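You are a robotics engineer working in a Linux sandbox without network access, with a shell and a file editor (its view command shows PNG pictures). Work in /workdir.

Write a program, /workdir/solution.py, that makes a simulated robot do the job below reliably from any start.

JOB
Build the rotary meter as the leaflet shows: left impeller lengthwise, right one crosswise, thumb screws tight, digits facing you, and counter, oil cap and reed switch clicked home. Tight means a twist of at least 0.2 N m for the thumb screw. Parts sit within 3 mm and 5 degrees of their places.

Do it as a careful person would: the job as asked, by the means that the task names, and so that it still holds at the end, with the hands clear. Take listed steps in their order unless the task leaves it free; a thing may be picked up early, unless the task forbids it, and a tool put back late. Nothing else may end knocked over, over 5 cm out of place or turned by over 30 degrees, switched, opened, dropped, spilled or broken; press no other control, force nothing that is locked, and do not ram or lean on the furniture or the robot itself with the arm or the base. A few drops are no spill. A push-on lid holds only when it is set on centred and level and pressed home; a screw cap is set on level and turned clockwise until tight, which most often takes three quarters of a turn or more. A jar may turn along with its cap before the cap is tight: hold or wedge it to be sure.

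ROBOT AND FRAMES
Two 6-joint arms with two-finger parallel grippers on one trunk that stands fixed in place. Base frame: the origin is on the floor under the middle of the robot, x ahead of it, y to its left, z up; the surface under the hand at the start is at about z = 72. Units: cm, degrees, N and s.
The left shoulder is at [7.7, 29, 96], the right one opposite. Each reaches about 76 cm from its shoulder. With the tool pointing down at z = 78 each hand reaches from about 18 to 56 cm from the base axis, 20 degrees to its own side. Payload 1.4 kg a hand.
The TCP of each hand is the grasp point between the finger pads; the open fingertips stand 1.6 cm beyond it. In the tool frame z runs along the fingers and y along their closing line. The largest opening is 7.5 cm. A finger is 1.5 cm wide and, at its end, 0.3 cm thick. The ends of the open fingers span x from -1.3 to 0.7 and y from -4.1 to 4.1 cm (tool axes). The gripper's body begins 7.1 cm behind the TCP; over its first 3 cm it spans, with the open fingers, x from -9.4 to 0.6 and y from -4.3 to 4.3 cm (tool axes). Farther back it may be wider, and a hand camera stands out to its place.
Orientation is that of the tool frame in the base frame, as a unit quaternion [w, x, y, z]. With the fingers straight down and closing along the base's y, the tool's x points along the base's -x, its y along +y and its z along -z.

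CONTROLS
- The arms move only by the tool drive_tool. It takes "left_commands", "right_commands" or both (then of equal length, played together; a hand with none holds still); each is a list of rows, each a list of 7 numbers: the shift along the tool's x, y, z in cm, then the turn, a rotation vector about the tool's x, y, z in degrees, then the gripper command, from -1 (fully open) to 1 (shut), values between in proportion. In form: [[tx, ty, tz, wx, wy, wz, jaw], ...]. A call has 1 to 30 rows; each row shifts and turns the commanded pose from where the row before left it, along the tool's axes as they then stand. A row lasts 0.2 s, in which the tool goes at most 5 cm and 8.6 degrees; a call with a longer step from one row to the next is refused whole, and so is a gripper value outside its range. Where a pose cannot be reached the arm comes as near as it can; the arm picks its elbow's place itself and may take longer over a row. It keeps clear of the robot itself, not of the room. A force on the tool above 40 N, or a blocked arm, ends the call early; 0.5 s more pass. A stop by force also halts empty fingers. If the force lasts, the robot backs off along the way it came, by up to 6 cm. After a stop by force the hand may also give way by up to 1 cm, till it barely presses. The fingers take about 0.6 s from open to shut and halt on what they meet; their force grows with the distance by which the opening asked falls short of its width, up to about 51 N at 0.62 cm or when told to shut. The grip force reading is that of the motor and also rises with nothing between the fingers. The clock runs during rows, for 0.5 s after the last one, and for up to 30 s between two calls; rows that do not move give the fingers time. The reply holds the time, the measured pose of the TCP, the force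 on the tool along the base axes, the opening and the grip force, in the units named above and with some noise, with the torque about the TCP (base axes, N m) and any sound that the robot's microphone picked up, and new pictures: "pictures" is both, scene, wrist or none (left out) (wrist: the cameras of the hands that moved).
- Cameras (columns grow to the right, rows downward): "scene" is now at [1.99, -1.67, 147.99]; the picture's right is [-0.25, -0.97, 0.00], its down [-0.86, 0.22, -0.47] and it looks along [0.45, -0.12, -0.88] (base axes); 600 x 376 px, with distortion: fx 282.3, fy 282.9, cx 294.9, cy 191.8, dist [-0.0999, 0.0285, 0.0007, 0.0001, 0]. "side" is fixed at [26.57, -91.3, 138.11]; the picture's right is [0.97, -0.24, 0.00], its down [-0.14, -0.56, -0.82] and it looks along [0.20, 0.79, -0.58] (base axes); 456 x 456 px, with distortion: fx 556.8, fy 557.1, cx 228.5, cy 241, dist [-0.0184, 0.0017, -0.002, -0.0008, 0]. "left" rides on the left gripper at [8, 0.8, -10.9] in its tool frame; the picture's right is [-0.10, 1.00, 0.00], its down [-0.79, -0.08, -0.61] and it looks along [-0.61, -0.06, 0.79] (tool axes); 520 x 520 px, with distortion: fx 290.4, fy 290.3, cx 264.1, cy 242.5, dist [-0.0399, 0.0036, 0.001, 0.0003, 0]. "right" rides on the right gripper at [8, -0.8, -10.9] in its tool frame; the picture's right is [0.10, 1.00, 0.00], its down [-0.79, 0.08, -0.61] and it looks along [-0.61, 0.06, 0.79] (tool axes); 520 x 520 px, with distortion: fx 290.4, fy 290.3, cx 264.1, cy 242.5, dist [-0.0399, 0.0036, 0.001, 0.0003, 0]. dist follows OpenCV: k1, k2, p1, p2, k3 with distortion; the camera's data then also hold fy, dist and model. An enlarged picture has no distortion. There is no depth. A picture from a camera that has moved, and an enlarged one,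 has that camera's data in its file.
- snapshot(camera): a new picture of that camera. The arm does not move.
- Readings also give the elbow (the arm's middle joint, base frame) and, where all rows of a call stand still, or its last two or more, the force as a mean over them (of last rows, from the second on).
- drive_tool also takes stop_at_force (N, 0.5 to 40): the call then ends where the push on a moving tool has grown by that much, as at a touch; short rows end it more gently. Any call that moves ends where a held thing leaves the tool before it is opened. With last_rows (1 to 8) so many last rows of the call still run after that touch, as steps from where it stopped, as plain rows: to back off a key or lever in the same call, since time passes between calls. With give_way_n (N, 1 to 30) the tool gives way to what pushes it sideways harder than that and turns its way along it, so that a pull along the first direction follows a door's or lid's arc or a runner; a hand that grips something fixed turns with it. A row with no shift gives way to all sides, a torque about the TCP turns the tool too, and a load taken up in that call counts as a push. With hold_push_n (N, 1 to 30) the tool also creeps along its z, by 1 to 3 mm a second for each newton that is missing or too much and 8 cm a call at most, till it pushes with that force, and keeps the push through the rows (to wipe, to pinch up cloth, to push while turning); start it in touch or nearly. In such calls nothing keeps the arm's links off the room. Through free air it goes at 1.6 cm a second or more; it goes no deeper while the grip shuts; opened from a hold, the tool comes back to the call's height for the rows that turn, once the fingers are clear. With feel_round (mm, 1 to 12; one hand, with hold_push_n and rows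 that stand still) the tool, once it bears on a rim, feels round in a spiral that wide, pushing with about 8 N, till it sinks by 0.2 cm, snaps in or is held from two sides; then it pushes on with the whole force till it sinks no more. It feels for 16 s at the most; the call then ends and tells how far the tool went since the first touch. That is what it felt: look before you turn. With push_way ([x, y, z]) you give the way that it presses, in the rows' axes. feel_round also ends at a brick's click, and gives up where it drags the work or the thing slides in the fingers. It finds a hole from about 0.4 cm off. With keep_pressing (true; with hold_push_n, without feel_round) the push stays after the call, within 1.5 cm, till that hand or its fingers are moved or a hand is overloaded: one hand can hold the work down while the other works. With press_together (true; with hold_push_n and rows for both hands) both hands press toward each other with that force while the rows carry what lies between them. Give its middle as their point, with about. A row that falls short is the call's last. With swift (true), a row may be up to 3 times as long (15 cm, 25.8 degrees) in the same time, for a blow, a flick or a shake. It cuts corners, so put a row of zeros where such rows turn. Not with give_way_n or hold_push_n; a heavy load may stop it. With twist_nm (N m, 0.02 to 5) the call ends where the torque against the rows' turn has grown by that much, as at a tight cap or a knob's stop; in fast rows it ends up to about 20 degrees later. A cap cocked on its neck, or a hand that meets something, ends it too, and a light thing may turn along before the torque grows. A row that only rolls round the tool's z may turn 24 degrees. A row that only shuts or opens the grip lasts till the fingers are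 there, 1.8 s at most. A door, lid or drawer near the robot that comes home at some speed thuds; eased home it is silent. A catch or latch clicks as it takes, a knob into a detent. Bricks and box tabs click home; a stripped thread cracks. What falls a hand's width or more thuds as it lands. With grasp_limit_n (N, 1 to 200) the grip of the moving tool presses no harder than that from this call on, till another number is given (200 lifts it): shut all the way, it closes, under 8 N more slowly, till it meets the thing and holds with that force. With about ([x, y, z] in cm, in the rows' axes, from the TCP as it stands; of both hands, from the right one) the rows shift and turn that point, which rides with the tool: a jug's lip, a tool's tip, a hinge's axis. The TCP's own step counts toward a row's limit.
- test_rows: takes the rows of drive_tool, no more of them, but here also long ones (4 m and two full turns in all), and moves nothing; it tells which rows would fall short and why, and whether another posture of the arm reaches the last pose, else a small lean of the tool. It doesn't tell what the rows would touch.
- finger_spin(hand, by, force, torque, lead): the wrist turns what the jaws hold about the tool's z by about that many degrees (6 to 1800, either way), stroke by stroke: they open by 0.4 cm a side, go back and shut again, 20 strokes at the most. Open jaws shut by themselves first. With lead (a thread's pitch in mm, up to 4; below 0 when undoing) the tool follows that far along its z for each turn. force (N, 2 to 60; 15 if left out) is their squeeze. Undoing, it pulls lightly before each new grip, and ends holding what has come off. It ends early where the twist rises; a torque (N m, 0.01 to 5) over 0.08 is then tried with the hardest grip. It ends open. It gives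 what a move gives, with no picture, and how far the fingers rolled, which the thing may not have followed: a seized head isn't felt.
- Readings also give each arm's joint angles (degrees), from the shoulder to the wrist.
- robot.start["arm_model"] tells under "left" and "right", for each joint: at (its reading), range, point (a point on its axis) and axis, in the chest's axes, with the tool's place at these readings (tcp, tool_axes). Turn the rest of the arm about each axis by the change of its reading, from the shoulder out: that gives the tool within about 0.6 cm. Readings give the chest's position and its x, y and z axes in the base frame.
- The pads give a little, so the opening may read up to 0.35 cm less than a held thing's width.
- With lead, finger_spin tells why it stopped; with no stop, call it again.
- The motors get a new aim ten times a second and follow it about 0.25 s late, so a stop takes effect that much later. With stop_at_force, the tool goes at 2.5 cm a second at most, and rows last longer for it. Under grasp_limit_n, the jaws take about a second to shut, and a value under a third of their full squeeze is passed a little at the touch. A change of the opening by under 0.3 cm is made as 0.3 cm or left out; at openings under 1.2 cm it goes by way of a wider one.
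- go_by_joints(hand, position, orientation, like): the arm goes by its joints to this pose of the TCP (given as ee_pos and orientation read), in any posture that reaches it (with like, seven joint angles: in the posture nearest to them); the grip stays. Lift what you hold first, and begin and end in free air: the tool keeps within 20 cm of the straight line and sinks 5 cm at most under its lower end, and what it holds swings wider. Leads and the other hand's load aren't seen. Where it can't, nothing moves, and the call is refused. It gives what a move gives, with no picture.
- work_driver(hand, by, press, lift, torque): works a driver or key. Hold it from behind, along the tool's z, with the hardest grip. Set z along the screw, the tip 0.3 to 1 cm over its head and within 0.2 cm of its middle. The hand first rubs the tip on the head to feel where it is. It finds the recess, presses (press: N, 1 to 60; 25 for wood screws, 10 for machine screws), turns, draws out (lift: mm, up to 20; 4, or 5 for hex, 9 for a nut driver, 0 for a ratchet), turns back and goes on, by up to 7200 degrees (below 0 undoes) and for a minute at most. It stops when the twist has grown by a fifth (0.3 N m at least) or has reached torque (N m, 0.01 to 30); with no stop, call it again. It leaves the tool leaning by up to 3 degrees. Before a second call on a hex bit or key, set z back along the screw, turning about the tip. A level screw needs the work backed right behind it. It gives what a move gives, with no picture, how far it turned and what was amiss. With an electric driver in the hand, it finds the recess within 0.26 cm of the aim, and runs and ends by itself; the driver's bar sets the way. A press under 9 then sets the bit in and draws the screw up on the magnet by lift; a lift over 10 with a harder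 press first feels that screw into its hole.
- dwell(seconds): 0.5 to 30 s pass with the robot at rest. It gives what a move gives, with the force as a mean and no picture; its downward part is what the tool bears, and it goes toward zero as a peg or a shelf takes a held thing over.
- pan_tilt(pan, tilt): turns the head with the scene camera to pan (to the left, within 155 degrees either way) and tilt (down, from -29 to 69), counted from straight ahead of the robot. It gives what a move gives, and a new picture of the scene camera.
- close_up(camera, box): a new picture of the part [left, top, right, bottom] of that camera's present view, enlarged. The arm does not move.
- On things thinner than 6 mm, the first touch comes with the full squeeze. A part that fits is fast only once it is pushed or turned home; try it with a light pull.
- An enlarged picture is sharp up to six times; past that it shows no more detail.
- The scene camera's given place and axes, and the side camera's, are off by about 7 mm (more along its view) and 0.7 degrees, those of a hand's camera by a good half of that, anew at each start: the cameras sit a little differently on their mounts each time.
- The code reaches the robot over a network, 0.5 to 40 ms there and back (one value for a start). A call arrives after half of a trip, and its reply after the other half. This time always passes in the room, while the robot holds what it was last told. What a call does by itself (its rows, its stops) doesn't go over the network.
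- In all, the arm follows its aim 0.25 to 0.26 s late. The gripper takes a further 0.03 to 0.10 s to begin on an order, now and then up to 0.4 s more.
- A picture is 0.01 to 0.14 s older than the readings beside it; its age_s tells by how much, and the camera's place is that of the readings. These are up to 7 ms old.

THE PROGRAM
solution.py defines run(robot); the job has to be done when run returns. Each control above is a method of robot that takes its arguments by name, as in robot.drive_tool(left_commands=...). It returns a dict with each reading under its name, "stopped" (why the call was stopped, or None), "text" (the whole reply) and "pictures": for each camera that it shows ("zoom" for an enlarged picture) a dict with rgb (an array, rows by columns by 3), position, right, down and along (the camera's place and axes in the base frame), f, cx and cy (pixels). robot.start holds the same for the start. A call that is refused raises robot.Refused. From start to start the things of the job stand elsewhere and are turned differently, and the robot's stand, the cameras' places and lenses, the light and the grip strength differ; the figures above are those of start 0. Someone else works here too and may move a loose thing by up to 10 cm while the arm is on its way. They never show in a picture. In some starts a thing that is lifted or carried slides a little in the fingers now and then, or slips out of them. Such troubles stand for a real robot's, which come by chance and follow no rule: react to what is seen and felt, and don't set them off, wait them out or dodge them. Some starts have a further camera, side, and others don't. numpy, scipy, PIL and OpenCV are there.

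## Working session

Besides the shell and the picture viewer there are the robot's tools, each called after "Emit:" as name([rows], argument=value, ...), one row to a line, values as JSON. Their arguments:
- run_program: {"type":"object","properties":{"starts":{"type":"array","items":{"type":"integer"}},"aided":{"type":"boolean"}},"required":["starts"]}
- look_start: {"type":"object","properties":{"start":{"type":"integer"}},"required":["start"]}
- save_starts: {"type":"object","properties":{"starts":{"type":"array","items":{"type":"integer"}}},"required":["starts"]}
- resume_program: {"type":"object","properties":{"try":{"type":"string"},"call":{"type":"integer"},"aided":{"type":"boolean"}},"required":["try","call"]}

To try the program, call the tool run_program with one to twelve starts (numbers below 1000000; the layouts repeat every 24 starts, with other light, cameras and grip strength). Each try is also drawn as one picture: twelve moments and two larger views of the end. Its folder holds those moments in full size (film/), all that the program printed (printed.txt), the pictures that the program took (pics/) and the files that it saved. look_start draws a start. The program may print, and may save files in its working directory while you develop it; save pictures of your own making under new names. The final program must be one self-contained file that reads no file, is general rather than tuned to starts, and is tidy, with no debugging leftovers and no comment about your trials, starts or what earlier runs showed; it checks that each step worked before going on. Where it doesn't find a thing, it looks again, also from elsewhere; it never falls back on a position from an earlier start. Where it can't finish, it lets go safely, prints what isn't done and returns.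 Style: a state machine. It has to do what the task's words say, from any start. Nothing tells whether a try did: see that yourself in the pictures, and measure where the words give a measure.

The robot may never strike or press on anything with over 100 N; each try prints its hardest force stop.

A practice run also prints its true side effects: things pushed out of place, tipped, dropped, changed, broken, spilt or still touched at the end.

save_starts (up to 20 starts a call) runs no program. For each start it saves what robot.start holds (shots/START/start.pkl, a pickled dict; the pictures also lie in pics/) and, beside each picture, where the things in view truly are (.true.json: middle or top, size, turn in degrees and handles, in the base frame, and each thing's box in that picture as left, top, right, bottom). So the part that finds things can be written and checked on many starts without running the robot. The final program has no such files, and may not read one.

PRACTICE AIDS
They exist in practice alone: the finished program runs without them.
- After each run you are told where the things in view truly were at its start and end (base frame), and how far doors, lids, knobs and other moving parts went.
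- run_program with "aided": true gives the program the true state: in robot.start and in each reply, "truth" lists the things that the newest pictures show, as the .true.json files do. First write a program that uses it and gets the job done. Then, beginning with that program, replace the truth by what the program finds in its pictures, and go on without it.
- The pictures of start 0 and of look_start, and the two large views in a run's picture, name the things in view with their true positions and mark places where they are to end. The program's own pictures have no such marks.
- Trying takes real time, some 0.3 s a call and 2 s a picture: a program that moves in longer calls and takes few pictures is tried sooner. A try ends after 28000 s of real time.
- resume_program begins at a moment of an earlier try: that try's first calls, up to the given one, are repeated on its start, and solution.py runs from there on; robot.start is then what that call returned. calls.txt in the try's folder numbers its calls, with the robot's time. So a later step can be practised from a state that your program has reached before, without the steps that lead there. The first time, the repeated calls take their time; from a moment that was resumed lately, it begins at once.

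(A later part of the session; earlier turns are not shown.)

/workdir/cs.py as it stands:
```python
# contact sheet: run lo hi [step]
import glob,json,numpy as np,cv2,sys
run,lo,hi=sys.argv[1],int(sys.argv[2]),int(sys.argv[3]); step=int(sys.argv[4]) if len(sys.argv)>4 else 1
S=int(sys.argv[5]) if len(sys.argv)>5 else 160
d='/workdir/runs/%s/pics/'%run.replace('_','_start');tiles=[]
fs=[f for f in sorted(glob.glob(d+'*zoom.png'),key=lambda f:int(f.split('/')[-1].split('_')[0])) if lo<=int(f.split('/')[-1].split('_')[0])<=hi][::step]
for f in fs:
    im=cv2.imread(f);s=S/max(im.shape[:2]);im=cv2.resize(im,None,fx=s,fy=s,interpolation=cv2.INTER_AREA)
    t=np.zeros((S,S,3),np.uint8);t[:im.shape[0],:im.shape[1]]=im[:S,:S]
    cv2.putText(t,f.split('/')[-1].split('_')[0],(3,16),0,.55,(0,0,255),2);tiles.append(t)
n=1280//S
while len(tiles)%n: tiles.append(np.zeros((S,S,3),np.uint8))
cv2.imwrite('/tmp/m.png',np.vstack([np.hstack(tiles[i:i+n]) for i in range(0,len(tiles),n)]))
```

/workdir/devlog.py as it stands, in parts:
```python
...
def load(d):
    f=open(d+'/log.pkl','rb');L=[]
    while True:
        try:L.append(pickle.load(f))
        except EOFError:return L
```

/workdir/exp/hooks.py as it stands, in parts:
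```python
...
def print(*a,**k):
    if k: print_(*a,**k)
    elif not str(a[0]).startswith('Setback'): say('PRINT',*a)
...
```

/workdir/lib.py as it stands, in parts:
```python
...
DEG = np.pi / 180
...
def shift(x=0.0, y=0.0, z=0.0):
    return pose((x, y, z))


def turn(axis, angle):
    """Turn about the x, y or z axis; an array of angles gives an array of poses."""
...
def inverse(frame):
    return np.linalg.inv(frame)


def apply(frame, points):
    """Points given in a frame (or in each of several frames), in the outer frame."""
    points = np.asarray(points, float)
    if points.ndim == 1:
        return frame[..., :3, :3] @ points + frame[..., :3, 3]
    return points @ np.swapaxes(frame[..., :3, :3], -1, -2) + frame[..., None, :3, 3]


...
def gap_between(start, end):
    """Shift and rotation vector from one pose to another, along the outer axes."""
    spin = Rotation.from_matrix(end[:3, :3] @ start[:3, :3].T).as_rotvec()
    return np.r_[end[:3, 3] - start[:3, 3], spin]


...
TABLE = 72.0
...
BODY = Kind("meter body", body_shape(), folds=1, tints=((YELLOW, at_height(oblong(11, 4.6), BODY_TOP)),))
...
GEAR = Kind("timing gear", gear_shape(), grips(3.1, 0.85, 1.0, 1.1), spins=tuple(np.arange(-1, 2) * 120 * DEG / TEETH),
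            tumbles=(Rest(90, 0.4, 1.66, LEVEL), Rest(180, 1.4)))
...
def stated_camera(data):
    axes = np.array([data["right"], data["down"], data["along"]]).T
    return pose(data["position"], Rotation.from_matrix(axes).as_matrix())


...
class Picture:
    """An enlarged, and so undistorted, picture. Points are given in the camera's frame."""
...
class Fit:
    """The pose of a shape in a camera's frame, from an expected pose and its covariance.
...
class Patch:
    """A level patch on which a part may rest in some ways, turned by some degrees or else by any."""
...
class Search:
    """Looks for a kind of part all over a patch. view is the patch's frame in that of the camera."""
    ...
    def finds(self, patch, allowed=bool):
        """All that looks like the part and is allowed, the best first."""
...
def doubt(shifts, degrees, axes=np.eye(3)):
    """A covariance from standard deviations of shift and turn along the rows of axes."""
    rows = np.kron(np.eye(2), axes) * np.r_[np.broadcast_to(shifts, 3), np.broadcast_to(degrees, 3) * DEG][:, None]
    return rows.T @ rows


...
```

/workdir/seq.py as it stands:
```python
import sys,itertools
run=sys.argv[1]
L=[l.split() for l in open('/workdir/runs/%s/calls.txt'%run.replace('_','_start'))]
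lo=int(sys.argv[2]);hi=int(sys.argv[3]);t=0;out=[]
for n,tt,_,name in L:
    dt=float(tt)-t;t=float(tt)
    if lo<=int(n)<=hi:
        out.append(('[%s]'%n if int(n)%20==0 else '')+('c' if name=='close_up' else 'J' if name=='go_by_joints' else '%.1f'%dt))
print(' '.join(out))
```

Emit:
run_program(starts=[179,180,181,182,183,184,185,186,187,188,189,190])

```text
start 179: the program ran to its end; ended at 1342 s after 674 calls; force stops 0; side effects: none; picture: runs/038_start179/film.png
truly, at the start (base frame, cm): impeller middle [55.5, 5.0, 77.6], turned -65.0 degrees; dowel pin middle [41.5, 6.0, 74.2], turned -90.0 degrees; ball bearing middle [33.0, -5.0, 72.6], turned 155.0 degrees; timing gear middle [54.6, -21.9, 72.7], turned 55.0 degrees; impeller middle [55.3, -8.9, 76.7], turned 10.0 degrees; dowel pin middle [41.5, 0.5, 74.2], turned -90.0 degrees; ball bearing middle [33.4, -13.9, 72.6], turned 55.0 degrees; timing gear middle [31.8, -21.6, 72.7], turned 98.0 degrees; head plate middle [48.1, -47.7, 72.7], turned -52.0 degrees; magnet coupling middle [59.8, -14.0, 72.6], turned -119.0 degrees; gear cover middle [42.1, -34.7, 74.4], turned -10.0 degrees; thumb screw middle [48.1, 4.8, 76.6], turned -90.0 degrees; thumb screw middle [34.7, -15.4, 72.8], turned 69.0 degrees; oil cap middle [29.1, -33.9, 72.9], turned 149.0 degrees; counter middle [32.2, -49.4, 73.8], turned -112.0 degrees; reed switch middle [40.5, -19.5, 74.0], turned -118.0 degrees
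truly, at the end (base frame, cm): impeller middle [46.5, -22.1, 77.7], turned 0.0 degrees; dowel pin middle [48.3, -25.1, 78.5], turned -60.0 degrees; ball bearing middle [46.5, -18.9, 79.1], turned 90.0 degrees; timing gear middle [46.5, -22.1, 80.4], turned 125.0 degrees; impeller middle [46.5, -18.9, 77.7], turned 90.0 degrees; dowel pin middle [48.3, -15.9, 78.5], turned 147.0 degrees; ball bearing middle [46.5, -22.1, 79.1], turned 91.0 degrees; timing gear middle [46.5, -18.9, 80.4], turned 129.0 degrees; head plate middle [46.5, -20.6, 78.6], turned -90.0 degrees; magnet coupling middle [46.5, -18.9, 81.7], turned -43.0 degrees; gear cover middle [46.5, -20.5, 81.7], turned -90.0 degrees; thumb screw middle [46.1, -15.2, 81.1], turned -154.0 degrees; thumb screw middle [46.1, -25.8, 81.1], turned -17.0 degrees; oil cap middle [47.8, -23.0, 84.2], turned 166.0 degrees; counter middle [46.5, -18.9, 85.1], turned -90.0 degrees; reed switch middle [47.1, -18.9, 87.7], turned -166.0 degrees
Setback: the left ball bearing does not sit right
Setback: the right arm was stopped: stopped in row 23 (right hand): the held thing left the tool; the commanded pose is now the measured one

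start 180: the program ran to its end; ended at 1726 s after 753 calls; force stops 0; side effects: none; picture: runs/038_start180/film.png
truly, at the start (base frame, cm): impeller middle [51.6, 33.9, 75.0], turned -174.0 degrees; dowel pin middle [41.5, 26.0, 74.2], turned -90.0 degrees; ball bearing middle [31.9, 11.1, 72.6], turned -71.0 degrees; timing gear middle [33.4, 23.8, 72.7], turned 55.0 degrees; impeller middle [56.7, 1.4, 76.7], turned 62.0 degrees; dowel pin middle [41.5, 20.5, 74.2], turned -90.0 degrees; ball bearing middle [33.6, -2.0, 72.6], turned -154.0 degrees; timing gear middle [55.2, -10.8, 72.7], turned 111.0 degrees; head plate middle [54.3, -26.4, 72.7], turned -102.0 degrees; magnet coupling middle [38.6, -10.7, 72.6], turned 20.0 degrees; gear cover middle [43.8, -28.5, 74.4], turned 73.0 degrees; thumb screw middle [46.9, 29.2, 73.8], turned 166.0 degrees; thumb screw middle [43.2, 10.8, 72.8], turned 96.0 degrees; oil cap middle [28.3, -1.5, 72.9], turned 147.0 degrees; counter middle [31.4, -17.0, 73.8], turned -83.0 degrees; reed switch middle [37.0, 2.6, 74.0], turned 39.0 degrees
truly, at the end (base frame, cm): impeller middle [46.5, -2.1, 77.7], turned 0.0 degrees; dowel pin middle [48.3, 4.1, 78.5], turned 178.0 degrees; ball bearing middle [46.5, -2.1, 79.1], turned -158.0 degrees; timing gear middle [46.5, 1.1, 80.4], turned -75.0 degrees; impeller middle [46.5, 1.1, 77.7], turned 91.0 degrees; dowel pin middle [48.3, -5.1, 78.5], turned -158.0 degrees; ball bearing middle [46.5, 1.1, 79.1], turned 157.0 degrees; timing gear middle [46.5, -2.1, 80.4], turned -179.0 degrees; head plate middle [46.5, -0.5, 78.6], turned -90.0 degrees; magnet coupling middle [46.4, 1.1, 81.7], turned 18.0 degrees; gear cover middle [46.4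, -0.6, 81.7], turned -90.0 degrees; thumb screw middle [46.1, 4.8, 81.1], turned -53.0 degrees; thumb screw middle [46.1, -5.8, 81.1], turned 106.0 degrees; oil cap middle [47.7, -3.1, 84.2], turned 147.0 degrees; counter middle [46.5, 1.0, 85.1], turned -91.0 degrees; reed switch middle [47.1, 1.0, 87.7], turned 94.0 degrees
Setback: the head plate has to be taken anew
Setback: the thumb screw lies a little differently
Setback: the thumb screw is no longer where it was
Setback: the fingers do not get down to the thumb screw
Setback: the thumb screw lies a little differently
Setback: the thumb screw is not where it was seen
Setback: the thumb screw has to be taken anew

start 181: the program ran to its end; ended at 1428 s after 699 calls; force stops 0; side effects: none; picture: runs/038_start181/film.png
truly, at the start (base frame, cm): impeller middle [60.4, 8.9, 76.7], turned -132.0 degrees; dowel pin middle [41.5, 11.0, 74.2], turned -90.0 degrees; ball bearing middle [29.5, 1.9, 72.6], turned -79.0 degrees; timing gear middle [55.9, -9.5, 72.7], turned -50.0 degrees; impeller middle [55.5, 1.0, 77.6], turned -125.0 degrees; dowel pin middle [41.5, 5.5, 74.2], turned -90.0 degrees; ball bearing middle [33.7, -22.7, 72.6], turned 160.0 degrees; timing gear middle [32.3, -41.4, 72.7], turned 100.0 degrees; head plate middle [45.1, -29.9, 72.7], turned -18.0 degrees; magnet coupling middle [36.0, 7.5, 72.6], turned -180.0 degrees; gear cover middle [36.4, -9.0, 74.5], turned -42.0 degrees; thumb screw middle [50.1, 15.2, 72.8], turned 108.0 degrees; thumb screw middle [48.1, 0.8, 76.6], turned -90.0 degrees; oil cap middle [31.2, -31.7, 72.9], turned -13.0 degrees; counter middle [42.7, -40.8, 73.8], turned -74.0 degrees; reed switch middle [41.5, 0.0, 74.4],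 turned -90.0 degrees
truly, at the end (base frame, cm): impeller middle [46.5, -17.1, 77.7], turned 180.0 degrees; dowel pin middle [48.3, -20.2, 78.5], turned -79.0 degrees; ball bearing middle [46.5, -17.1, 79.1], turned 175.0 degrees; timing gear middle [46.5, -17.1, 80.4], turned 43.0 degrees; impeller middle [46.5, -13.9, 77.7], turned -92.0 degrees; dowel pin middle [48.3, -11.0, 78.5], turned -147.0 degrees; ball bearing middle [46.5, -14.0, 79.1], turned 109.0 degrees; timing gear middle [46.5, -13.9, 80.4], turned -90.0 degrees; head plate middle [46.5, -15.6, 78.6], turned -90.0 degrees; magnet coupling middle [46.5, -14.0, 81.7], turned 98.0 degrees; gear cover middle [46.5, -15.5, 81.7], turned -90.0 degrees; thumb screw middle [46.1, -20.8, 81.1], turned 12.0 degrees; thumb screw middle [46.1, -10.2, 81.1], turned -100.0 degrees; oil cap middle [47.8, -18.0, 84.2], turned -6.0 degrees; counter middle [46.6, -13.9, 85.1], turned -90.0 degrees; reed switch middle [47.2, -13.9, 87.7], turned -87.0 degrees
Setback: the right ball bearing does not sit right
Setback: the right arm was stopped: stopped in row 12 (right hand): the held thing left the tool; the commanded pose is now the measured one

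start 182: the program ran to its end; ended at 1508 s after 747 calls; force stops 0; side effects: none; picture: runs/038_start182/film.png
truly, at the start (base frame, cm): impeller middle [52.2, 16.0, 76.7], turned 99.0 degrees; dowel pin middle [41.5, 11.0, 74.2], turned -90.0 degrees; ball bearing middle [59.8, -10.8, 72.6], turned -177.0 degrees; timing gear middle [59.4, -23.6, 72.7], turned 167.0 degrees; impeller middle [63.1, 4.2, 73.1], turned -36.0 degrees; dowel pin middle [41.5, 5.5, 74.2], turned -90.0 degrees; ball bearing middle [31.9, 2.7, 72.6], turned 78.0 degrees; timing gear middle [28.2, -13.7, 72.7], turned -91.0 degrees; head plate middle [56.5, -38.0, 72.7], turned -86.0 degrees; magnet coupling middle [32.6, -2.5, 72.6], turned 35.0 degrees; gear cover middle [44.5, -32.1, 74.4], turned -65.0 degrees; thumb screw middle [48.1, 9.8, 76.6], turned -90.0 degrees; thumb screw middle [50.9, -4.1, 72.8], turned 83.0 degrees; oil cap middle [34.0, -8.8, 72.9], turned -3.0 degrees; counter middle [30.7, -30.2, 73.8], turned 59.0 degrees; reed switch middle [34.4, -22.0, 74.0], turned -8.0 degrees
truly, at the end (base frame, cm): impeller middle [46.5, -13.9, 77.7], turned 90.0 degrees; dowel pin middle [48.3, -20.1, 78.5], turned -91.0 degrees; ball bearing middle [46.5, -17.1, 79.1], turned -95.0 degrees; timing gear middle [46.5, -17.1, 80.4], turned -122.0 degrees; impeller middle [46.5, -17.1, 77.7], turned -1.0 degrees; dowel pin middle [48.3, -10.9, 78.5], turned -130.0 degrees; ball bearing middle [46.5, -13.9, 79.1], turned 8.0 degrees; timing gear middle [46.5, -13.9, 80.4], turned -42.0 degrees; head plate middle [46.5, -15.4, 78.6], turned -90.0 degrees; magnet coupling middle [46.5, -13.9, 81.7], turned -58.0 degrees; gear cover middle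 [46.5, -15.5, 81.7], turned -90.0 degrees; thumb screw middle [46.1, -10.2, 81.1], turned -135.0 degrees; thumb screw middle [46.1, -20.8, 81.1], turned 4.0 degrees; oil cap middle [47.8, -18.0, 84.2], turned -13.0 degrees; counter middle [46.5, -13.9, 85.1], turned -90.0 degrees; reed switch middle [47.1, -13.9, 87.7], turned -75.0 degrees
Setback: the impeller has to be taken anew
Setback: the left ball bearing does not sit right
Setback: the fingers do not get down to the ball bearing
Setback: the thumb screw has to be taken anew
Setback: the right arm was stopped: out of reach

start 183: the program ran to its end; ended at 1630 s after 770 calls; force stops 0; side effects: none; picture: runs/038_start183/film.png
truly, at the start (base frame, cm): impeller middle [50.5, 20.0, 77.6], turned -65.0 degrees; dowel pin middle [36.5, 21.0, 74.2], turned -90.0 degrees; ball bearing middle [23.8, -0.4, 72.6], turned -72.0 degrees; timing gear middle [38.5, -16.5, 72.7], turned -142.0 degrees; impeller middle [50.5, 11.0, 77.6], turned -125.0 degrees; dowel pin middle [36.5, 15.5, 74.2], turned -90.0 degrees; ball bearing middle [54.3, -15.2, 72.6], turned 41.0 degrees; timing gear middle [57.5, -3.2, 72.7], turned 75.0 degrees; head plate middle [51.5, -21.7, 72.7], turned 4.0 degrees; magnet coupling middle [22.5, -20.3, 72.6], turned -30.0 degrees; gear cover middle [49.6, -33.4, 74.4], turned -21.0 degrees; thumb screw middle [44.5, 25.0, 73.7], turned -162.0 degrees; thumb screw middle [44.6, 6.5, 73.8], turned -16.0 degrees; oil cap middle [28.2, -1.4, 72.9], turned 83.0 degrees; counter middle [36.5, -23.5, 73.8], turned -37.0 degrees; reed switch middle [40.3, 3.9, 72.7], turned 4.0 degrees
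truly, at the end (base frame, cm): impeller middle [41.5, -3.9, 77.7], turned -90.0 degrees; dowel pin middle [43.3, -10.1, 78.5], turned -72.0 degrees; ball bearing middle [41.5, -3.9, 79.1], turned 30.0 degrees; timing gear middle [41.5, -3.9, 80.4], turned -157.0 degrees; impeller middle [41.5, -7.1, 77.7], turned -179.0 degrees; dowel pin middle [43.3, -0.9, 78.5], turned -59.0 degrees; ball bearing middle [41.5, -7.1, 79.1], turned 7.0 degrees; timing gear middle [41.6, -7.1, 80.4], turned 97.0 degrees; head plate middle [41.6, -5.6, 78.6], turned -90.0 degrees; magnet coupling middle [41.5, -3.9, 81.7], turned 50.0 degrees; gear cover middle [41.6, -5.6, 81.7], turned -90.0 degrees; thumb screw middle [41.1, -0.2, 81.1], turned -76.0 degrees; thumb screw middle [41.1, -10.8, 81.1], turned -3.0 degrees; oil cap middle [42.9, -8.1, 84.2], turned 80.0 degrees; counter middle [41.5, -4.0, 85.1], turned -90.0 degrees; reed switch middle [42.1, -4.0, 87.7], turned -49.0 degrees
Setback: the head plate has to be taken anew
Setback: the left ball bearing does not sit right
Setback: the gear cover has to be taken anew
Setback: the thumb screw has to be taken anew
Setback: the right arm was stopped: stopped in row 22 (right hand): the held thing left the tool; the commanded pose is now the measured one

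start 184: the program ran to its end; ended at 1428 s after 679 calls; force stops 0; side effects: none; picture: runs/038_start184/film.png
truly, at the start (base frame, cm): impeller middle [50.5, 15.0, 77.6], turned -65.0 degrees; dowel pin middle [36.5, 16.0, 74.2], turned -90.0 degrees; ball bearing middle [30.0, 6.2, 72.6], turned -90.0 degrees; timing gear middle [30.8, -16.8, 72.7], turned 48.0 degrees; impeller middle [50.6, -2.3, 76.7], turned -74.0 degrees; dowel pin middle [36.5, 10.5, 74.2], turned -90.0 degrees; ball bearing middle [27.6, -10.9, 72.6], turned -118.0 degrees; timing gear middle [56.3, -10.4, 72.7], turned 121.0 degrees; head plate middle [55.3, -32.9, 72.7], turned -82.0 degrees; magnet coupling middle [23.5, 15.5, 72.6], turned 149.0 degrees; gear cover middle [40.5, -23.9, 74.5], turned 102.0 degrees; thumb screw middle [43.1, 14.8, 76.6], turned -90.0 degrees; thumb screw middle [44.7, 0.2, 72.8], turned 98.0 degrees; oil cap middle [30.7, -34.6, 72.9], turned 156.0 degrees; counter middle [39.4, -38.8, 73.8], turned 81.0 degrees; reed switch middle [33.1, -0.1, 74.0], turned -38.0 degrees
truly, at the end (base frame, cm): impeller middle [41.5, -12.1, 77.7], turned 0.0 degrees; dowel pin middle [43.3, -15.1, 78.5], turned -93.0 degrees; ball bearing middle [41.5, -8.9, 79.1], turned -155.0 degrees; timing gear middle [41.5, -8.9, 80.4], turned 75.0 degrees; impeller middle [41.5, -8.9, 77.7], turned -90.0 degrees; dowel pin middle [43.3, -5.9, 78.5], turned -131.0 degrees; ball bearing middle [41.5, -12.1, 79.1], turned 116.0 degrees; timing gear middle [41.5, -12.1, 80.4], turned 121.0 degrees; head plate middle [41.5, -10.5, 78.6], turned -90.0 degrees; magnet coupling middle [41.5, -8.9, 81.7], turned -175.0 degrees; gear cover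 middle [41.6, -10.4, 81.7], turned -90.0 degrees; thumb screw middle [41.1, -5.2, 81.1], turned -136.0 degrees; thumb screw middle [41.1, -15.8, 81.1], turned 61.0 degrees; oil cap middle [42.9, -12.9, 84.2], turned -18.0 degrees; counter middle [41.6, -8.8, 85.1], turned -90.0 degrees; reed switch middle [42.2, -8.8, 87.7], turned -61.0 degrees
Setback: the left ball bearing does not sit right
Setback: the thumb screw has to be taken anew
Setback: the right arm was stopped: out of reach

start 185: the program ran to its end; ended at 1317 s after 672 calls; force stops 0; side effects: none; picture: runs/038_start185/film.png
truly, at the start (base frame, cm): impeller middle [51.9, 12.1, 73.1], turned 78.0 degrees; dowel pin middle [41.5, 6.0, 74.2], turned -90.0 degrees; ball bearing middle [37.6, -18.5, 72.6], turned 76.0 degrees; timing gear middle [28.5, -16.3, 72.7], turned 48.0 degrees; impeller middle [51.8, -9.8, 76.7], turned -45.0 degrees; dowel pin middle [41.5, 0.5, 74.2], turned -90.0 degrees; ball bearing middle [53.7, -16.8, 72.6], turned -70.0 degrees; timing gear middle [59.3, -16.2, 72.7], turned -79.0 degrees; head plate middle [56.6, -29.7, 72.7], turned -116.0 degrees; magnet coupling middle [33.0, -26.5, 72.6], turned 2.0 degrees; gear cover middle [39.3, -44.3, 74.4], turned 98.0 degrees; thumb screw middle [48.1, 4.8, 76.6], turned -90.0 degrees; thumb screw middle [48.1, -4.2, 76.6], turned -90.0 degrees; oil cap middle [38.3, -33.5, 72.9], turned -15.0 degrees; counter middle [30.0, -41.6, 73.8], turned 172.0 degrees; reed switch middle [41.6, -14.3, 74.1], turned -1.0 degrees
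truly, at the end (base frame, cm): impeller middle [46.5, -22.1, 77.7], turned 0.0 degrees; dowel pin middle [48.3, -25.1, 78.5], turned -33.0 degrees; ball bearing middle [46.5, -18.9, 79.1], turned 30.0 degrees; timing gear middle [46.5, -18.9, 80.4], turned 95.0 degrees; impeller middle [46.5, -18.9, 77.7], turned -90.0 degrees; dowel pin middle [48.3, -15.9, 78.5], turned -100.0 degrees; ball bearing middle [46.5, -22.1, 79.1], turned -41.0 degrees; timing gear middle [46.5, -22.1, 80.4], turned -70.0 degrees; head plate middle [46.5, -20.5, 78.6], turned -90.0 degrees; magnet coupling middle [46.5, -18.9, 81.7], turned -50.0 degrees; gear cover middle [46.5, -20.5, 81.7], turned -89.0 degrees; thumb screw middle [46.1, -25.8, 81.1], turned -173.0 degrees; thumb screw middle [46.1, -15.2, 81.1], turned -138.0 degrees; oil cap middle [47.8, -23.0, 84.2], turned 14.0 degrees; counter middle [46.5, -18.9, 85.1], turned -89.0 degrees; reed switch middle [47.1, -18.9, 87.7], turned -3.0 degrees
Setback: the right ball bearing does not sit right

start 186: the program ran to its end; ended at 1362 s after 709 calls; force stops 0; side effects: none; picture: runs/038_start186/film.png
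truly, at the start (base frame, cm): impeller middle [55.0, 15.9, 76.7], turned -96.0 degrees; dowel pin middle [41.5, 11.0, 74.2], turned -90.0 degrees; ball bearing middle [58.3, -8.5, 72.6], turned -80.0 degrees; timing gear middle [34.3, -1.6, 72.7], turned 150.0 degrees; impeller middle [55.5, 1.0, 77.6], turned -125.0 degrees; dowel pin middle [41.5, 5.5, 74.2], turned -90.0 degrees; ball bearing middle [40.1, -16.6, 72.6], turned 155.0 degrees; timing gear middle [50.2, -26.3, 72.7], turned -138.0 degrees; head plate middle [60.3, -43.1, 72.7], turned -83.0 degrees; magnet coupling middle [30.6, 8.7, 72.6], turned 120.0 degrees; gear cover middle [34.4, -23.4, 74.5], turned -7.0 degrees; thumb screw middle [48.1, 9.8, 76.6], turned -90.0 degrees; thumb screw middle [48.1, 0.8, 76.6], turned -90.0 degrees; oil cap middle [36.8, -36.5, 72.9], turned -92.0 degrees; counter middle [31.5, -45.0, 73.8], turned -16.0 degrees; reed switch middle [45.2, -5.8, 74.0], turned 7.0 degrees
truly, at the end (base frame, cm): impeller middle [46.5, -17.1, 77.7], turned 179.0 degrees; dowel pin middle [48.3, -20.1, 78.5], turned -92.0 degrees; ball bearing middle [46.5, -13.9, 79.1], turned -120.0 degrees; timing gear middle [46.5, -13.9, 80.4], turned 166.0 degrees; impeller middle [46.5, -13.9, 77.7], turned -90.0 degrees; dowel pin middle [48.3, -10.9, 78.5], turned -89.0 degrees; ball bearing middle [46.5, -17.1, 79.1], turned -178.0 degrees; timing gear middle [46.5, -17.1, 80.4], turned -137.0 degrees; head plate middle [46.6, -15.4, 78.6], turned -90.0 degrees; magnet coupling middle [46.5, -13.9, 81.7], turned 29.0 degrees; gear cover middle [46.5, -15.5, 81.7], turned -90.0 degrees; thumb screw middle [46.1, -20.8, 81.1], turned -155.0 degrees; thumb screw middle [46.1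, -10.2, 81.1], turned -118.0 degrees; oil cap middle [47.8, -18.0, 84.2], turned -63.0 degrees; counter middle [46.6, -13.9, 85.1], turned -90.0 degrees; reed switch middle [47.2, -13.9, 87.7], turned -5.0 degrees
Setback: the head plate lies a little differently
Setback: the right ball bearing does not sit right

start 187: the program ran to its end; ended at 1334 s after 700 calls; force stops 0; side effects: none; picture: runs/038_start187/film.png
truly, at the start (base frame, cm): impeller middle [60.5, 7.7, 76.7], turned 20.0 degrees; dowel pin middle [41.5, 11.0, 74.2], turned -90.0 degrees; ball bearing middle [25.2, -11.1, 72.6], turned -19.0 degrees; timing gear middle [35.5, -10.0, 72.7], turned -142.0 degrees; impeller middle [54.5, -5.9, 76.7], turned -46.0 degrees; dowel pin middle [41.5, 5.5, 74.2], turned -90.0 degrees; ball bearing middle [28.4, -22.7, 72.6], turned -23.0 degrees; timing gear middle [54.4, -26.3, 72.7], turned 76.0 degrees; head plate middle [51.5, -38.6, 72.7], turned -102.0 degrees; magnet coupling middle [53.4, -13.6, 72.6], turned 118.0 degrees; gear cover middle [38.5, -38.5, 74.4], turned -81.0 degrees; thumb screw middle [48.1, 9.8, 76.6], turned -90.0 degrees; thumb screw middle [48.1, 0.8, 76.6], turned -90.0 degrees; oil cap middle [36.5, -20.7, 72.9], turned -76.0 degrees; counter middle [29.1, -29.0, 73.8], turned -70.0 degrees; reed switch middle [44.1, -3.7, 74.0], turned 87.0 degrees
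truly, at the end (base frame, cm): impeller middle [46.5, -17.1, 77.7], turned 1.0 degrees; dowel pin middle [48.3, -20.1, 78.5], turned -56.0 degrees; ball bearing middle [46.5, -17.1, 79.1], turned -30.0 degrees; timing gear middle [46.5, -14.0, 80.4], turned -127.0 degrees; impeller middle [46.5, -13.9, 77.7], turned -90.0 degrees; dowel pin middle [48.3, -10.9, 78.5], turned -80.0 degrees; ball bearing middle [46.5, -14.0, 79.1], turned -100.0 degrees; timing gear middle [46.5, -17.1, 80.4], turned 86.0 degrees; head plate middle [46.5, -15.5, 78.6], turned -90.0 degrees; magnet coupling middle [46.5, -13.9, 81.7], turned 130.0 degrees; gear cover middle [46.5, -15.5, 81.7], turned -90.0 degrees; thumb screw middle [46.1, -20.8, 81.1], turned -167.0 degrees; thumb screw middle [46.1, -10.2, 81.1], turned -115.0 degrees; oil cap middle [47.8, -18.0, 84.2], turned -78.0 degrees; counter middle [46.5, -13.9, 85.1], turned -90.0 degrees; reed switch middle [47.1, -13.9, 87.7], turned -55.0 degrees
Setback: the left ball bearing does not sit right

start 188: the program ran to its end; ended at 1440 s after 723 calls; force stops 0; side effects: none; picture: runs/038_start188/film.png
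truly, at the start (base frame, cm): impeller middle [62.3, 10.1, 76.7], turned -156.0 degrees; dowel pin middle [41.5, 11.0, 74.2], turned -90.0 degrees; ball bearing middle [33.0, -5.4, 72.6], turned 149.0 degrees; timing gear middle [35.3, 4.4, 72.7], turned 6.0 degrees; impeller middle [51.7, -5.6, 76.7], turned 55.0 degrees; dowel pin middle [41.5, 5.5, 74.2], turned -90.0 degrees; ball bearing middle [29.4, -17.3, 72.6], turned -65.0 degrees; timing gear middle [35.7, -14.9, 72.7], turned 72.0 degrees; head plate middle [48.6, -39.8, 72.7], turned -66.0 degrees; magnet coupling middle [58.6, -20.8, 72.6], turned -69.0 degrees; gear cover middle [34.3, -40.8, 74.4], turned 133.0 degrees; thumb screw middle [48.6, 14.3, 72.8], turned 98.0 degrees; thumb screw middle [48.1, 0.8, 76.6], turned -90.0 degrees; oil cap middle [34.4, -21.8, 72.9], turned 36.0 degrees; counter middle [39.1, -29.9, 73.8], turned -80.0 degrees; reed switch middle [32.3, -10.0, 74.0], turned 123.0 degrees
truly, at the end (base frame, cm): impeller middle [46.5, -17.1, 77.7], turned 180.0 degrees; dowel pin middle [48.3, -20.1, 78.5], turned -104.0 degrees; ball bearing middle [46.5, -13.9, 79.1], turned 152.0 degrees; timing gear middle [46.6, -17.1, 80.4], turned 100.0 degrees; impeller middle [46.5, -13.9, 77.7], turned 91.0 degrees; dowel pin middle [48.3, -10.9, 78.5], turned -90.0 degrees; ball bearing middle [46.5, -17.1, 79.1], turned 164.0 degrees; timing gear middle [46.5, -13.9, 80.4], turned 77.0 degrees; head plate middle [46.6, -15.5, 78.6], turned -90.0 degrees; magnet coupling middle [46.5, -13.9, 81.7], turned -92.0 degrees; gear cover middle [46.6, -15.5, 81.7], turned -90.0 degrees; thumb screw middle [46.1, -20.8, 81.1], turned -63.0 degrees; thumb screw middle [46.1, -10.2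, 81.1], turned -137.0 degrees; oil cap middle [47.9, -18.0, 84.2], turned 35.0 degrees; counter middle [46.6, -13.9, 85.1], turned -90.0 degrees; reed switch middle [47.2, -13.9, 87.7], turned 50.0 degrees
Setback: the thumb screw has to be taken anew

start 189: the program ran to its end; ended at 1335 s after 679 calls; force stops 0; side effects: none; picture: runs/038_start189/film.png
truly, at the start (base frame, cm): impeller middle [55.5, 15.0, 77.6], turned -65.0 degrees; dowel pin middle [41.5, 16.0, 74.2], turned -90.0 degrees; ball bearing middle [34.8, 17.7, 72.6], turned 132.0 degrees; timing gear middle [37.1, -9.9, 72.7], turned -95.0 degrees; impeller middle [57.7, -9.8, 76.7], turned -169.0 degrees; dowel pin middle [41.5, 10.5, 74.2], turned -90.0 degrees; ball bearing middle [32.2, -20.5, 72.6], turned 175.0 degrees; timing gear middle [57.6, -3.8, 72.7], turned 45.0 degrees; head plate middle [56.6, -30.5, 72.7], turned -106.0 degrees; magnet coupling middle [28.3, -0.4, 72.6], turned 96.0 degrees; gear cover middle [35.6, -39.1, 74.4], turned -105.0 degrees; thumb screw middle [48.1, 14.8, 76.6], turned -90.0 degrees; thumb screw middle [48.1, 5.8, 76.6], turned -90.0 degrees; oil cap middle [36.2, -18.3, 72.9], turned -31.0 degrees; counter middle [38.5, -26.4, 73.8], turned 162.0 degrees; reed switch middle [47.1, 0.9, 74.0], turned -164.0 degrees
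truly, at the end (base frame, cm): impeller middle [46.5, -12.2, 77.7], turned -1.0 degrees; dowel pin middle [48.3, -15.1, 78.5], turned -98.0 degrees; ball bearing middle [46.5, -12.1, 79.1], turned 99.0 degrees; timing gear middle [46.5, -9.0, 80.4], turned -132.0 degrees; impeller middle [46.5, -9.0, 77.7], turned -89.0 degrees; dowel pin middle [48.3, -5.9, 78.5], turned -101.0 degrees; ball bearing middle [46.5, -9.0, 79.1], turned -16.0 degrees; timing gear middle [46.6, -12.1, 80.4], turned 54.0 degrees; head plate middle [46.5, -10.6, 78.6], turned -90.0 degrees; magnet coupling middle [46.5, -8.9, 81.7], turned 58.0 degrees; gear cover middle [46.5, -10.5, 81.7], turned -90.0 degrees; thumb screw middle [46.1, -5.2, 81.1], turned -117.0 degrees; thumb screw middle [46.1, -15.8, 81.1], turned -135.0 degrees; oil cap middle [47.8, -13.0, 84.2], turned -25.0 degrees; counter middle [46.5, -8.9, 85.1], turned -90.0 degrees; reed switch middle [47.1, -8.9, 87.7], turned -165.0 degrees
Setback: the magnet coupling is not where it was seen

start 190: the program ran to its end; ended at 919 s after 468 calls; force stops 0; side effects: none; picture: runs/038_start190/film.png
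truly, at the start (base frame, cm): impeller middle [55.5, 15.0, 77.6], turned -65.0 degrees; dowel pin middle [41.5, 16.0, 74.2], turned -90.0 degrees; ball bearing middle [34.4, 14.5, 72.6], turned 26.0 degrees; timing gear middle [36.8, -20.0, 72.7], turned 65.0 degrees; impeller middle [49.9, -0.5, 76.7], turned -174.0 degrees; dowel pin middle [41.5, 10.5, 74.2], turned -90.0 degrees; ball bearing middle [34.5, -7.9, 72.6], turned -102.0 degrees; timing gear middle [61.3, -25.8, 72.7], turned 151.0 degrees; head plate middle [58.1, -10.7, 72.8], turned 45.0 degrees; magnet coupling middle [34.6, 1.4, 72.6], turned 70.0 degrees; gear cover middle [40.8, -32.0, 74.4], turned 46.0 degrees; thumb screw middle [48.1, 14.8, 76.6], turned -90.0 degrees; thumb screw middle [48.1, 5.8, 76.6], turned -90.0 degrees; oil cap middle [29.1, -11.6, 72.9], turned -178.0 degrees; counter middle [29.8, -35.2, 73.8], turned -1.0 degrees; reed switch middle [42.6, -3.3, 74.1], turned 7.0 degrees
truly, at the end (base frame, cm): impeller middle [46.5, -12.1, 77.7], turned 0.0 degrees; dowel pin middle [48.3, -15.1, 78.5], turned -90.0 degrees; ball bearing middle [46.5, -12.1, 79.2], turned -58.0 degrees; timing gear middle [37.2, -19.8, 72.7], turned 63.0 degrees; impeller middle [46.5, -8.9, 77.7], turned 90.0 degrees; dowel pin middle [48.3, -5.9, 78.5], turned -102.0 degrees; ball bearing middle [46.6, -8.9, 79.2], turned -152.0 degrees; timing gear middle [46.6, -8.9, 80.4], turned -154.0 degrees; head plate middle [46.6, -10.5, 78.6], turned -90.0 degrees; magnet coupling middle [34.6, 1.4, 72.6], turned 70.0 degrees; gear cover middle [40.8, -32.0, 74.4], turned 46.0 degrees; thumb screw middle [48.1, 14.8, 76.6], turned -90.0 degrees; thumb screw middle [48.1, 5.8, 76.6], turned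 -90.0 degrees; oil cap middle [29.1, -11.6, 72.9], turned -178.0 degrees; counter middle [29.8, -35.2, 73.8], turned -1.0 degrees; reed switch middle [42.6, -3.3, 74.1], turned 7.0 degrees
Setback: the head plate has to be taken anew
Setback: the right arm was stopped: stopped in row 7 (right hand): the held thing left the tool; the commanded pose is now the measured one
Setback: the fingers do not get down to the timing gear
Setback: the fingers do not get down to the timing gear
Setback: the fingers do not get down to the timing gear
Setback: the fingers do not get down to the timing gear
Setback: the fingers do not get down to the timing gear
Setback: the fingers do not get down to the timing gear
Setback: the fingers do not get down to the timing gear
Setback: the fingers do not get down to the timing gear
Not done: right timing gear, magnet coupling, gear cover, left thumb screw, right thumb screw, tight left thumb screw, tight right thumb screw, counter, oil cap, reed switch
```

```bash
cd /workdir; cmp solution.py runs/038_start190/solution.py && echo same-as-run; python3 seq.py 038_190 295 480; echo; python3 seq.py 038_181 440 620; ./py cs.py 038_190 335 560 1 160
```

```text
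same-as-run
c 2.0 1.4 c 2.3 [300]1.7 2.4 J 4.5 c c c c c c c c c c c c 34.6 c J 3.9 [320]c 3.5 c 2.1 1.3 1.4 c 2.1 1.6 1.5 1.7 2.6 c 4.9 c c 2.1 c c 2.1 [340]2.5 1.2 1.5 2.1 c c J 5.1 c 4.5 c 2.0 c 2.4 1.7 1.8 1.7 1.8 1.5 2.6 [360]21.3 J 6.6 1.9 c 2.6 2.9 c 2.0 c 2.1 1.6 1.5 1.6 1.5 1.5 2.2 21.5 1.8 J [380]5.2 c 4.6 c 1.9 1.3 1.4 1.3 c 2.5 1.8 1.7 1.8 1.7 1.5 3.0 J 3.3 c 5.0 [400]c 2.0 c 2.6 1.7 1.8 1.7 1.8 1.5 3.1 J 2.7 c 5.5 c 2.0 1.3 c 2.6 1.7 [420]1.7 1.8 1.7 1.6 3.3 J 3.8 c 3.8 c 1.9 c 2.3 1.8 1.7 1.8 1.7 1.6 2.3 J [440]2.7 c 4.7 c 1.9 1.4 1.3 c 2.3 1.8 1.7 1.8 1.7 1.5 2.8 J 3.3 c 5.1 c [460]2.0 c 2.7 1.8 1.7 1.8 1.7 1.5 5.6

[440]c c 7.8 J 6.5 0.7 c 2.5 1.5 c 1.6 1.3 c 2.7 c 1.8 1.7 2.3 c 6.8 [460]0.7 c c 1.9 c c 1.4 1.3 1.3 c c 2.0 3.9 5.3 1.2 1.5 2.3 c c 6.9 [480]1.5 J 6.6 c 2.1 c 2.3 c 1.7 5.9 5.3 6.2 5.3 6.3 5.3 5.8 5.3 5.7 5.4 6.3 [500]5.5 6.2 5.5 5.7 5.5 5.8 5.7 5.7 5.8 5.7 5.5 5.7 5.6 5.9 5.5 5.7 5.4 5.9 5.3 5.8 [520]5.5 5.7 5.3 5.8 5.3 7.7 1.5 3.3 4.2 1.5 J 2.5 J 5.3 c 2.4 c 2.4 c 1.4 [540]c 1.6 8.7 1.5 3.4 5.1 1.5 3.3 6.0 1.5 2.3 c c J 6.5 0.7 c 2.1 c 2.5 [560]c 1.7 5.9 5.3 5.7 5.3 6.4 5.3 5.7 5.4 6.1 5.1 6.0 5.3 5.9 5.3 6.0 5.3 6.3 5.3 [580]6.0 5.3 5.9 5.4 5.7 5.1 5.9 5.4 5.9 5.3 6.0 5.3 5.9 5.3 6.0 5.3 6.1 5.4 7.5 1.5 [600]3.3 4.3 1.5 3.4 4.5 1.5 2.6 c c J 3.6 c 3.3 c 1.7 1.5 1.5 1.8 2.7 c [620]5.0
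```

View /tmp/m.png

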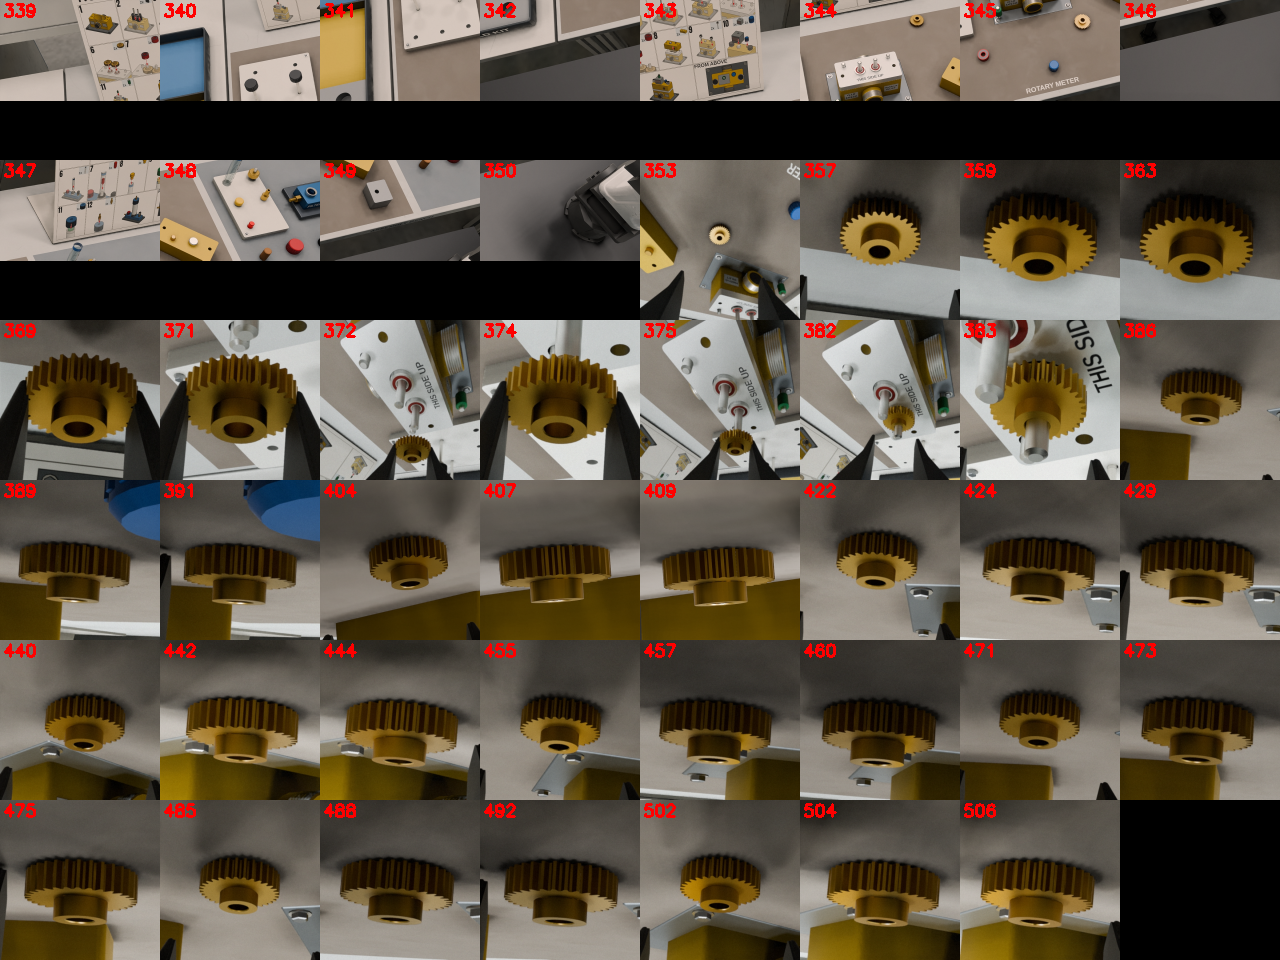

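View /workdir/runs/038_start190/film.png

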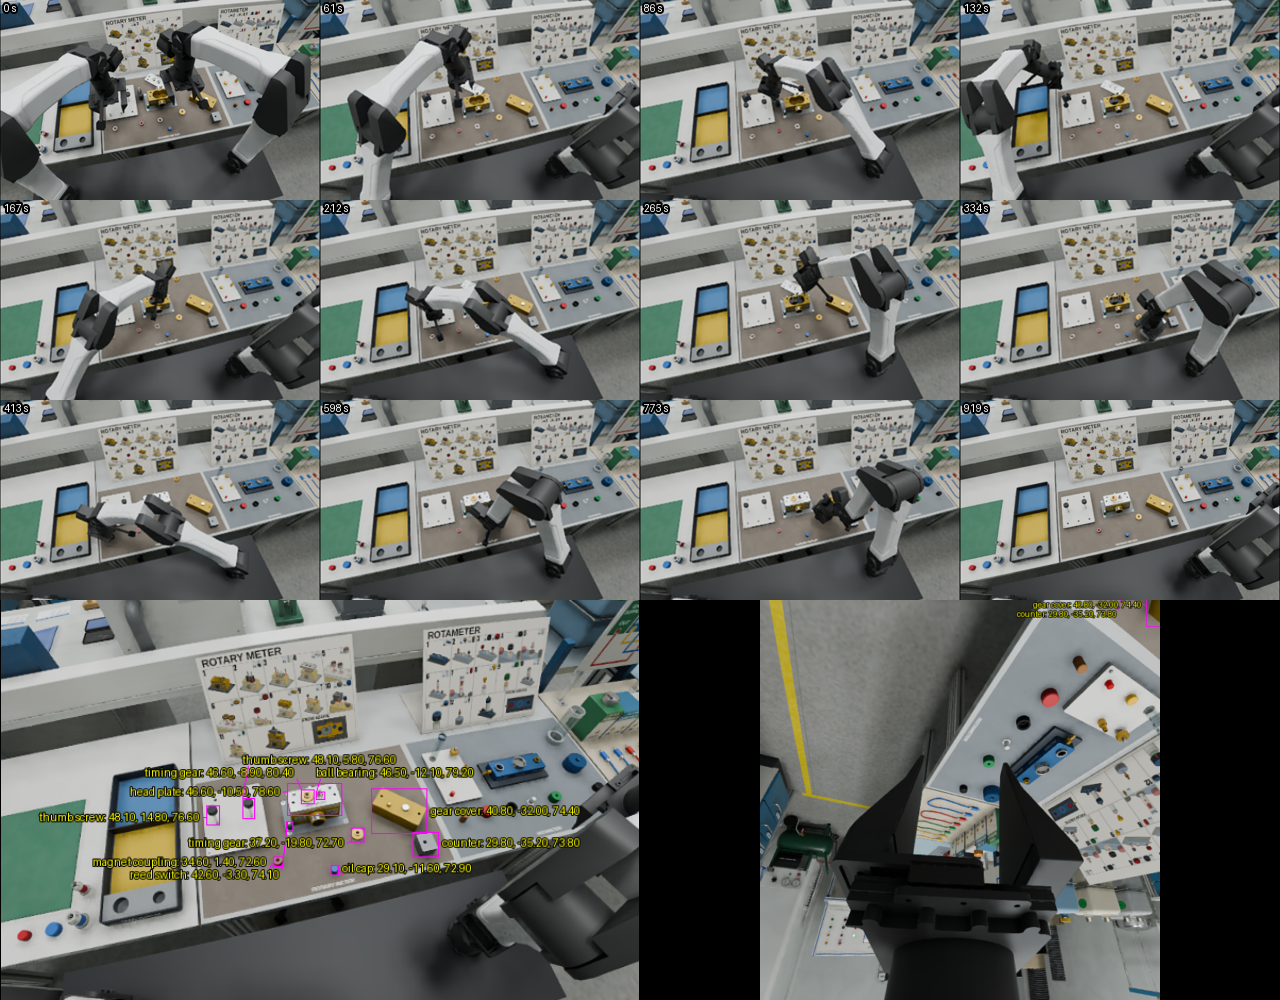

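```bash
cd /workdir && cat > f3.py <<'EOF'
from lib import *
import json
d=json.load(open('runs/038_start190/pics/353_zoom.json'))
d['rgb']=cv2.imread('runs/038_start190/pics/353_zoom.png')[...,::-1].copy()
for k,a in(('f','fx'),):
    if k not in d:d[k]=d.get(a) or d.get('focal')
p=Picture(d);cam=stated_camera(d);meter=shift(46.5,-10.5,TABLE)@turn('z',-90*DEG)
e=inverse(cam)@meter
fit=Fit(p,BODY.shape,e,doubt(1.0,4),[],BODY.spins);print('body',round(fit.match,2),gap_between(e,fit.frame).round(2))
c=apply(inverse(meter),(37.2,-19.8,72))
for name,view in(('fitted',fit.frame),('stated',e)):
  for rests in (GEAR.rests,*zip(GEAR.tumbles)):
    for f in Search(p,view,GEAR).finds(Patch((*c[:2],0),(3,3),rests))[:1]: print(name,'up %.2f'%f.frame[2,2],'score %.1f'%f.score,f.frame[:3,3].round(1),flush=True)
EOF
timeout 60 ./py f3.py; cmp solution.py sol_v5.py && echo final-unchanged
```

```text
body 0.43 [-0.39 -0.03  1.34  0.   -0.01  0.07]
fitted up 1.00 score 5.8 [ 9.1 -9.4  0.1]
fitted up -1.00 score 7.2 [ 9.2 -9.8  1.4]
stated up 1.00 score 5.8 [ 8.9 -9.3 -0. ]
stated up -1.00 score 5.7 [ 9.1 -9.7  1.4]
final-unchanged
```

```bash
cd /workdir && for r in 179 183; do echo "== $r surveys: $(python3 seq.py 038_$r 1 900 | sed 's/\[[0-9]*\]//g' | grep -o 'c c c c c c c c c' | wc -l)"; python3 seq.py 038_$r 1 900 | sed 's/\[[0-9]*\]//g' | grep -oE '([0-9.]+ ){8}J [0-9.]+ ([0-9.]+ )*J'; done
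```

```text
== 179 surveys: 1
5.7 5.4 5.7 5.4 5.8 5.3 6.7 1.6 J 2.4 J
== 183 surveys: 1
6.2 5.5 6.1 5.6 7.7 5.3 8.5 1.5 J 2.4 J
```

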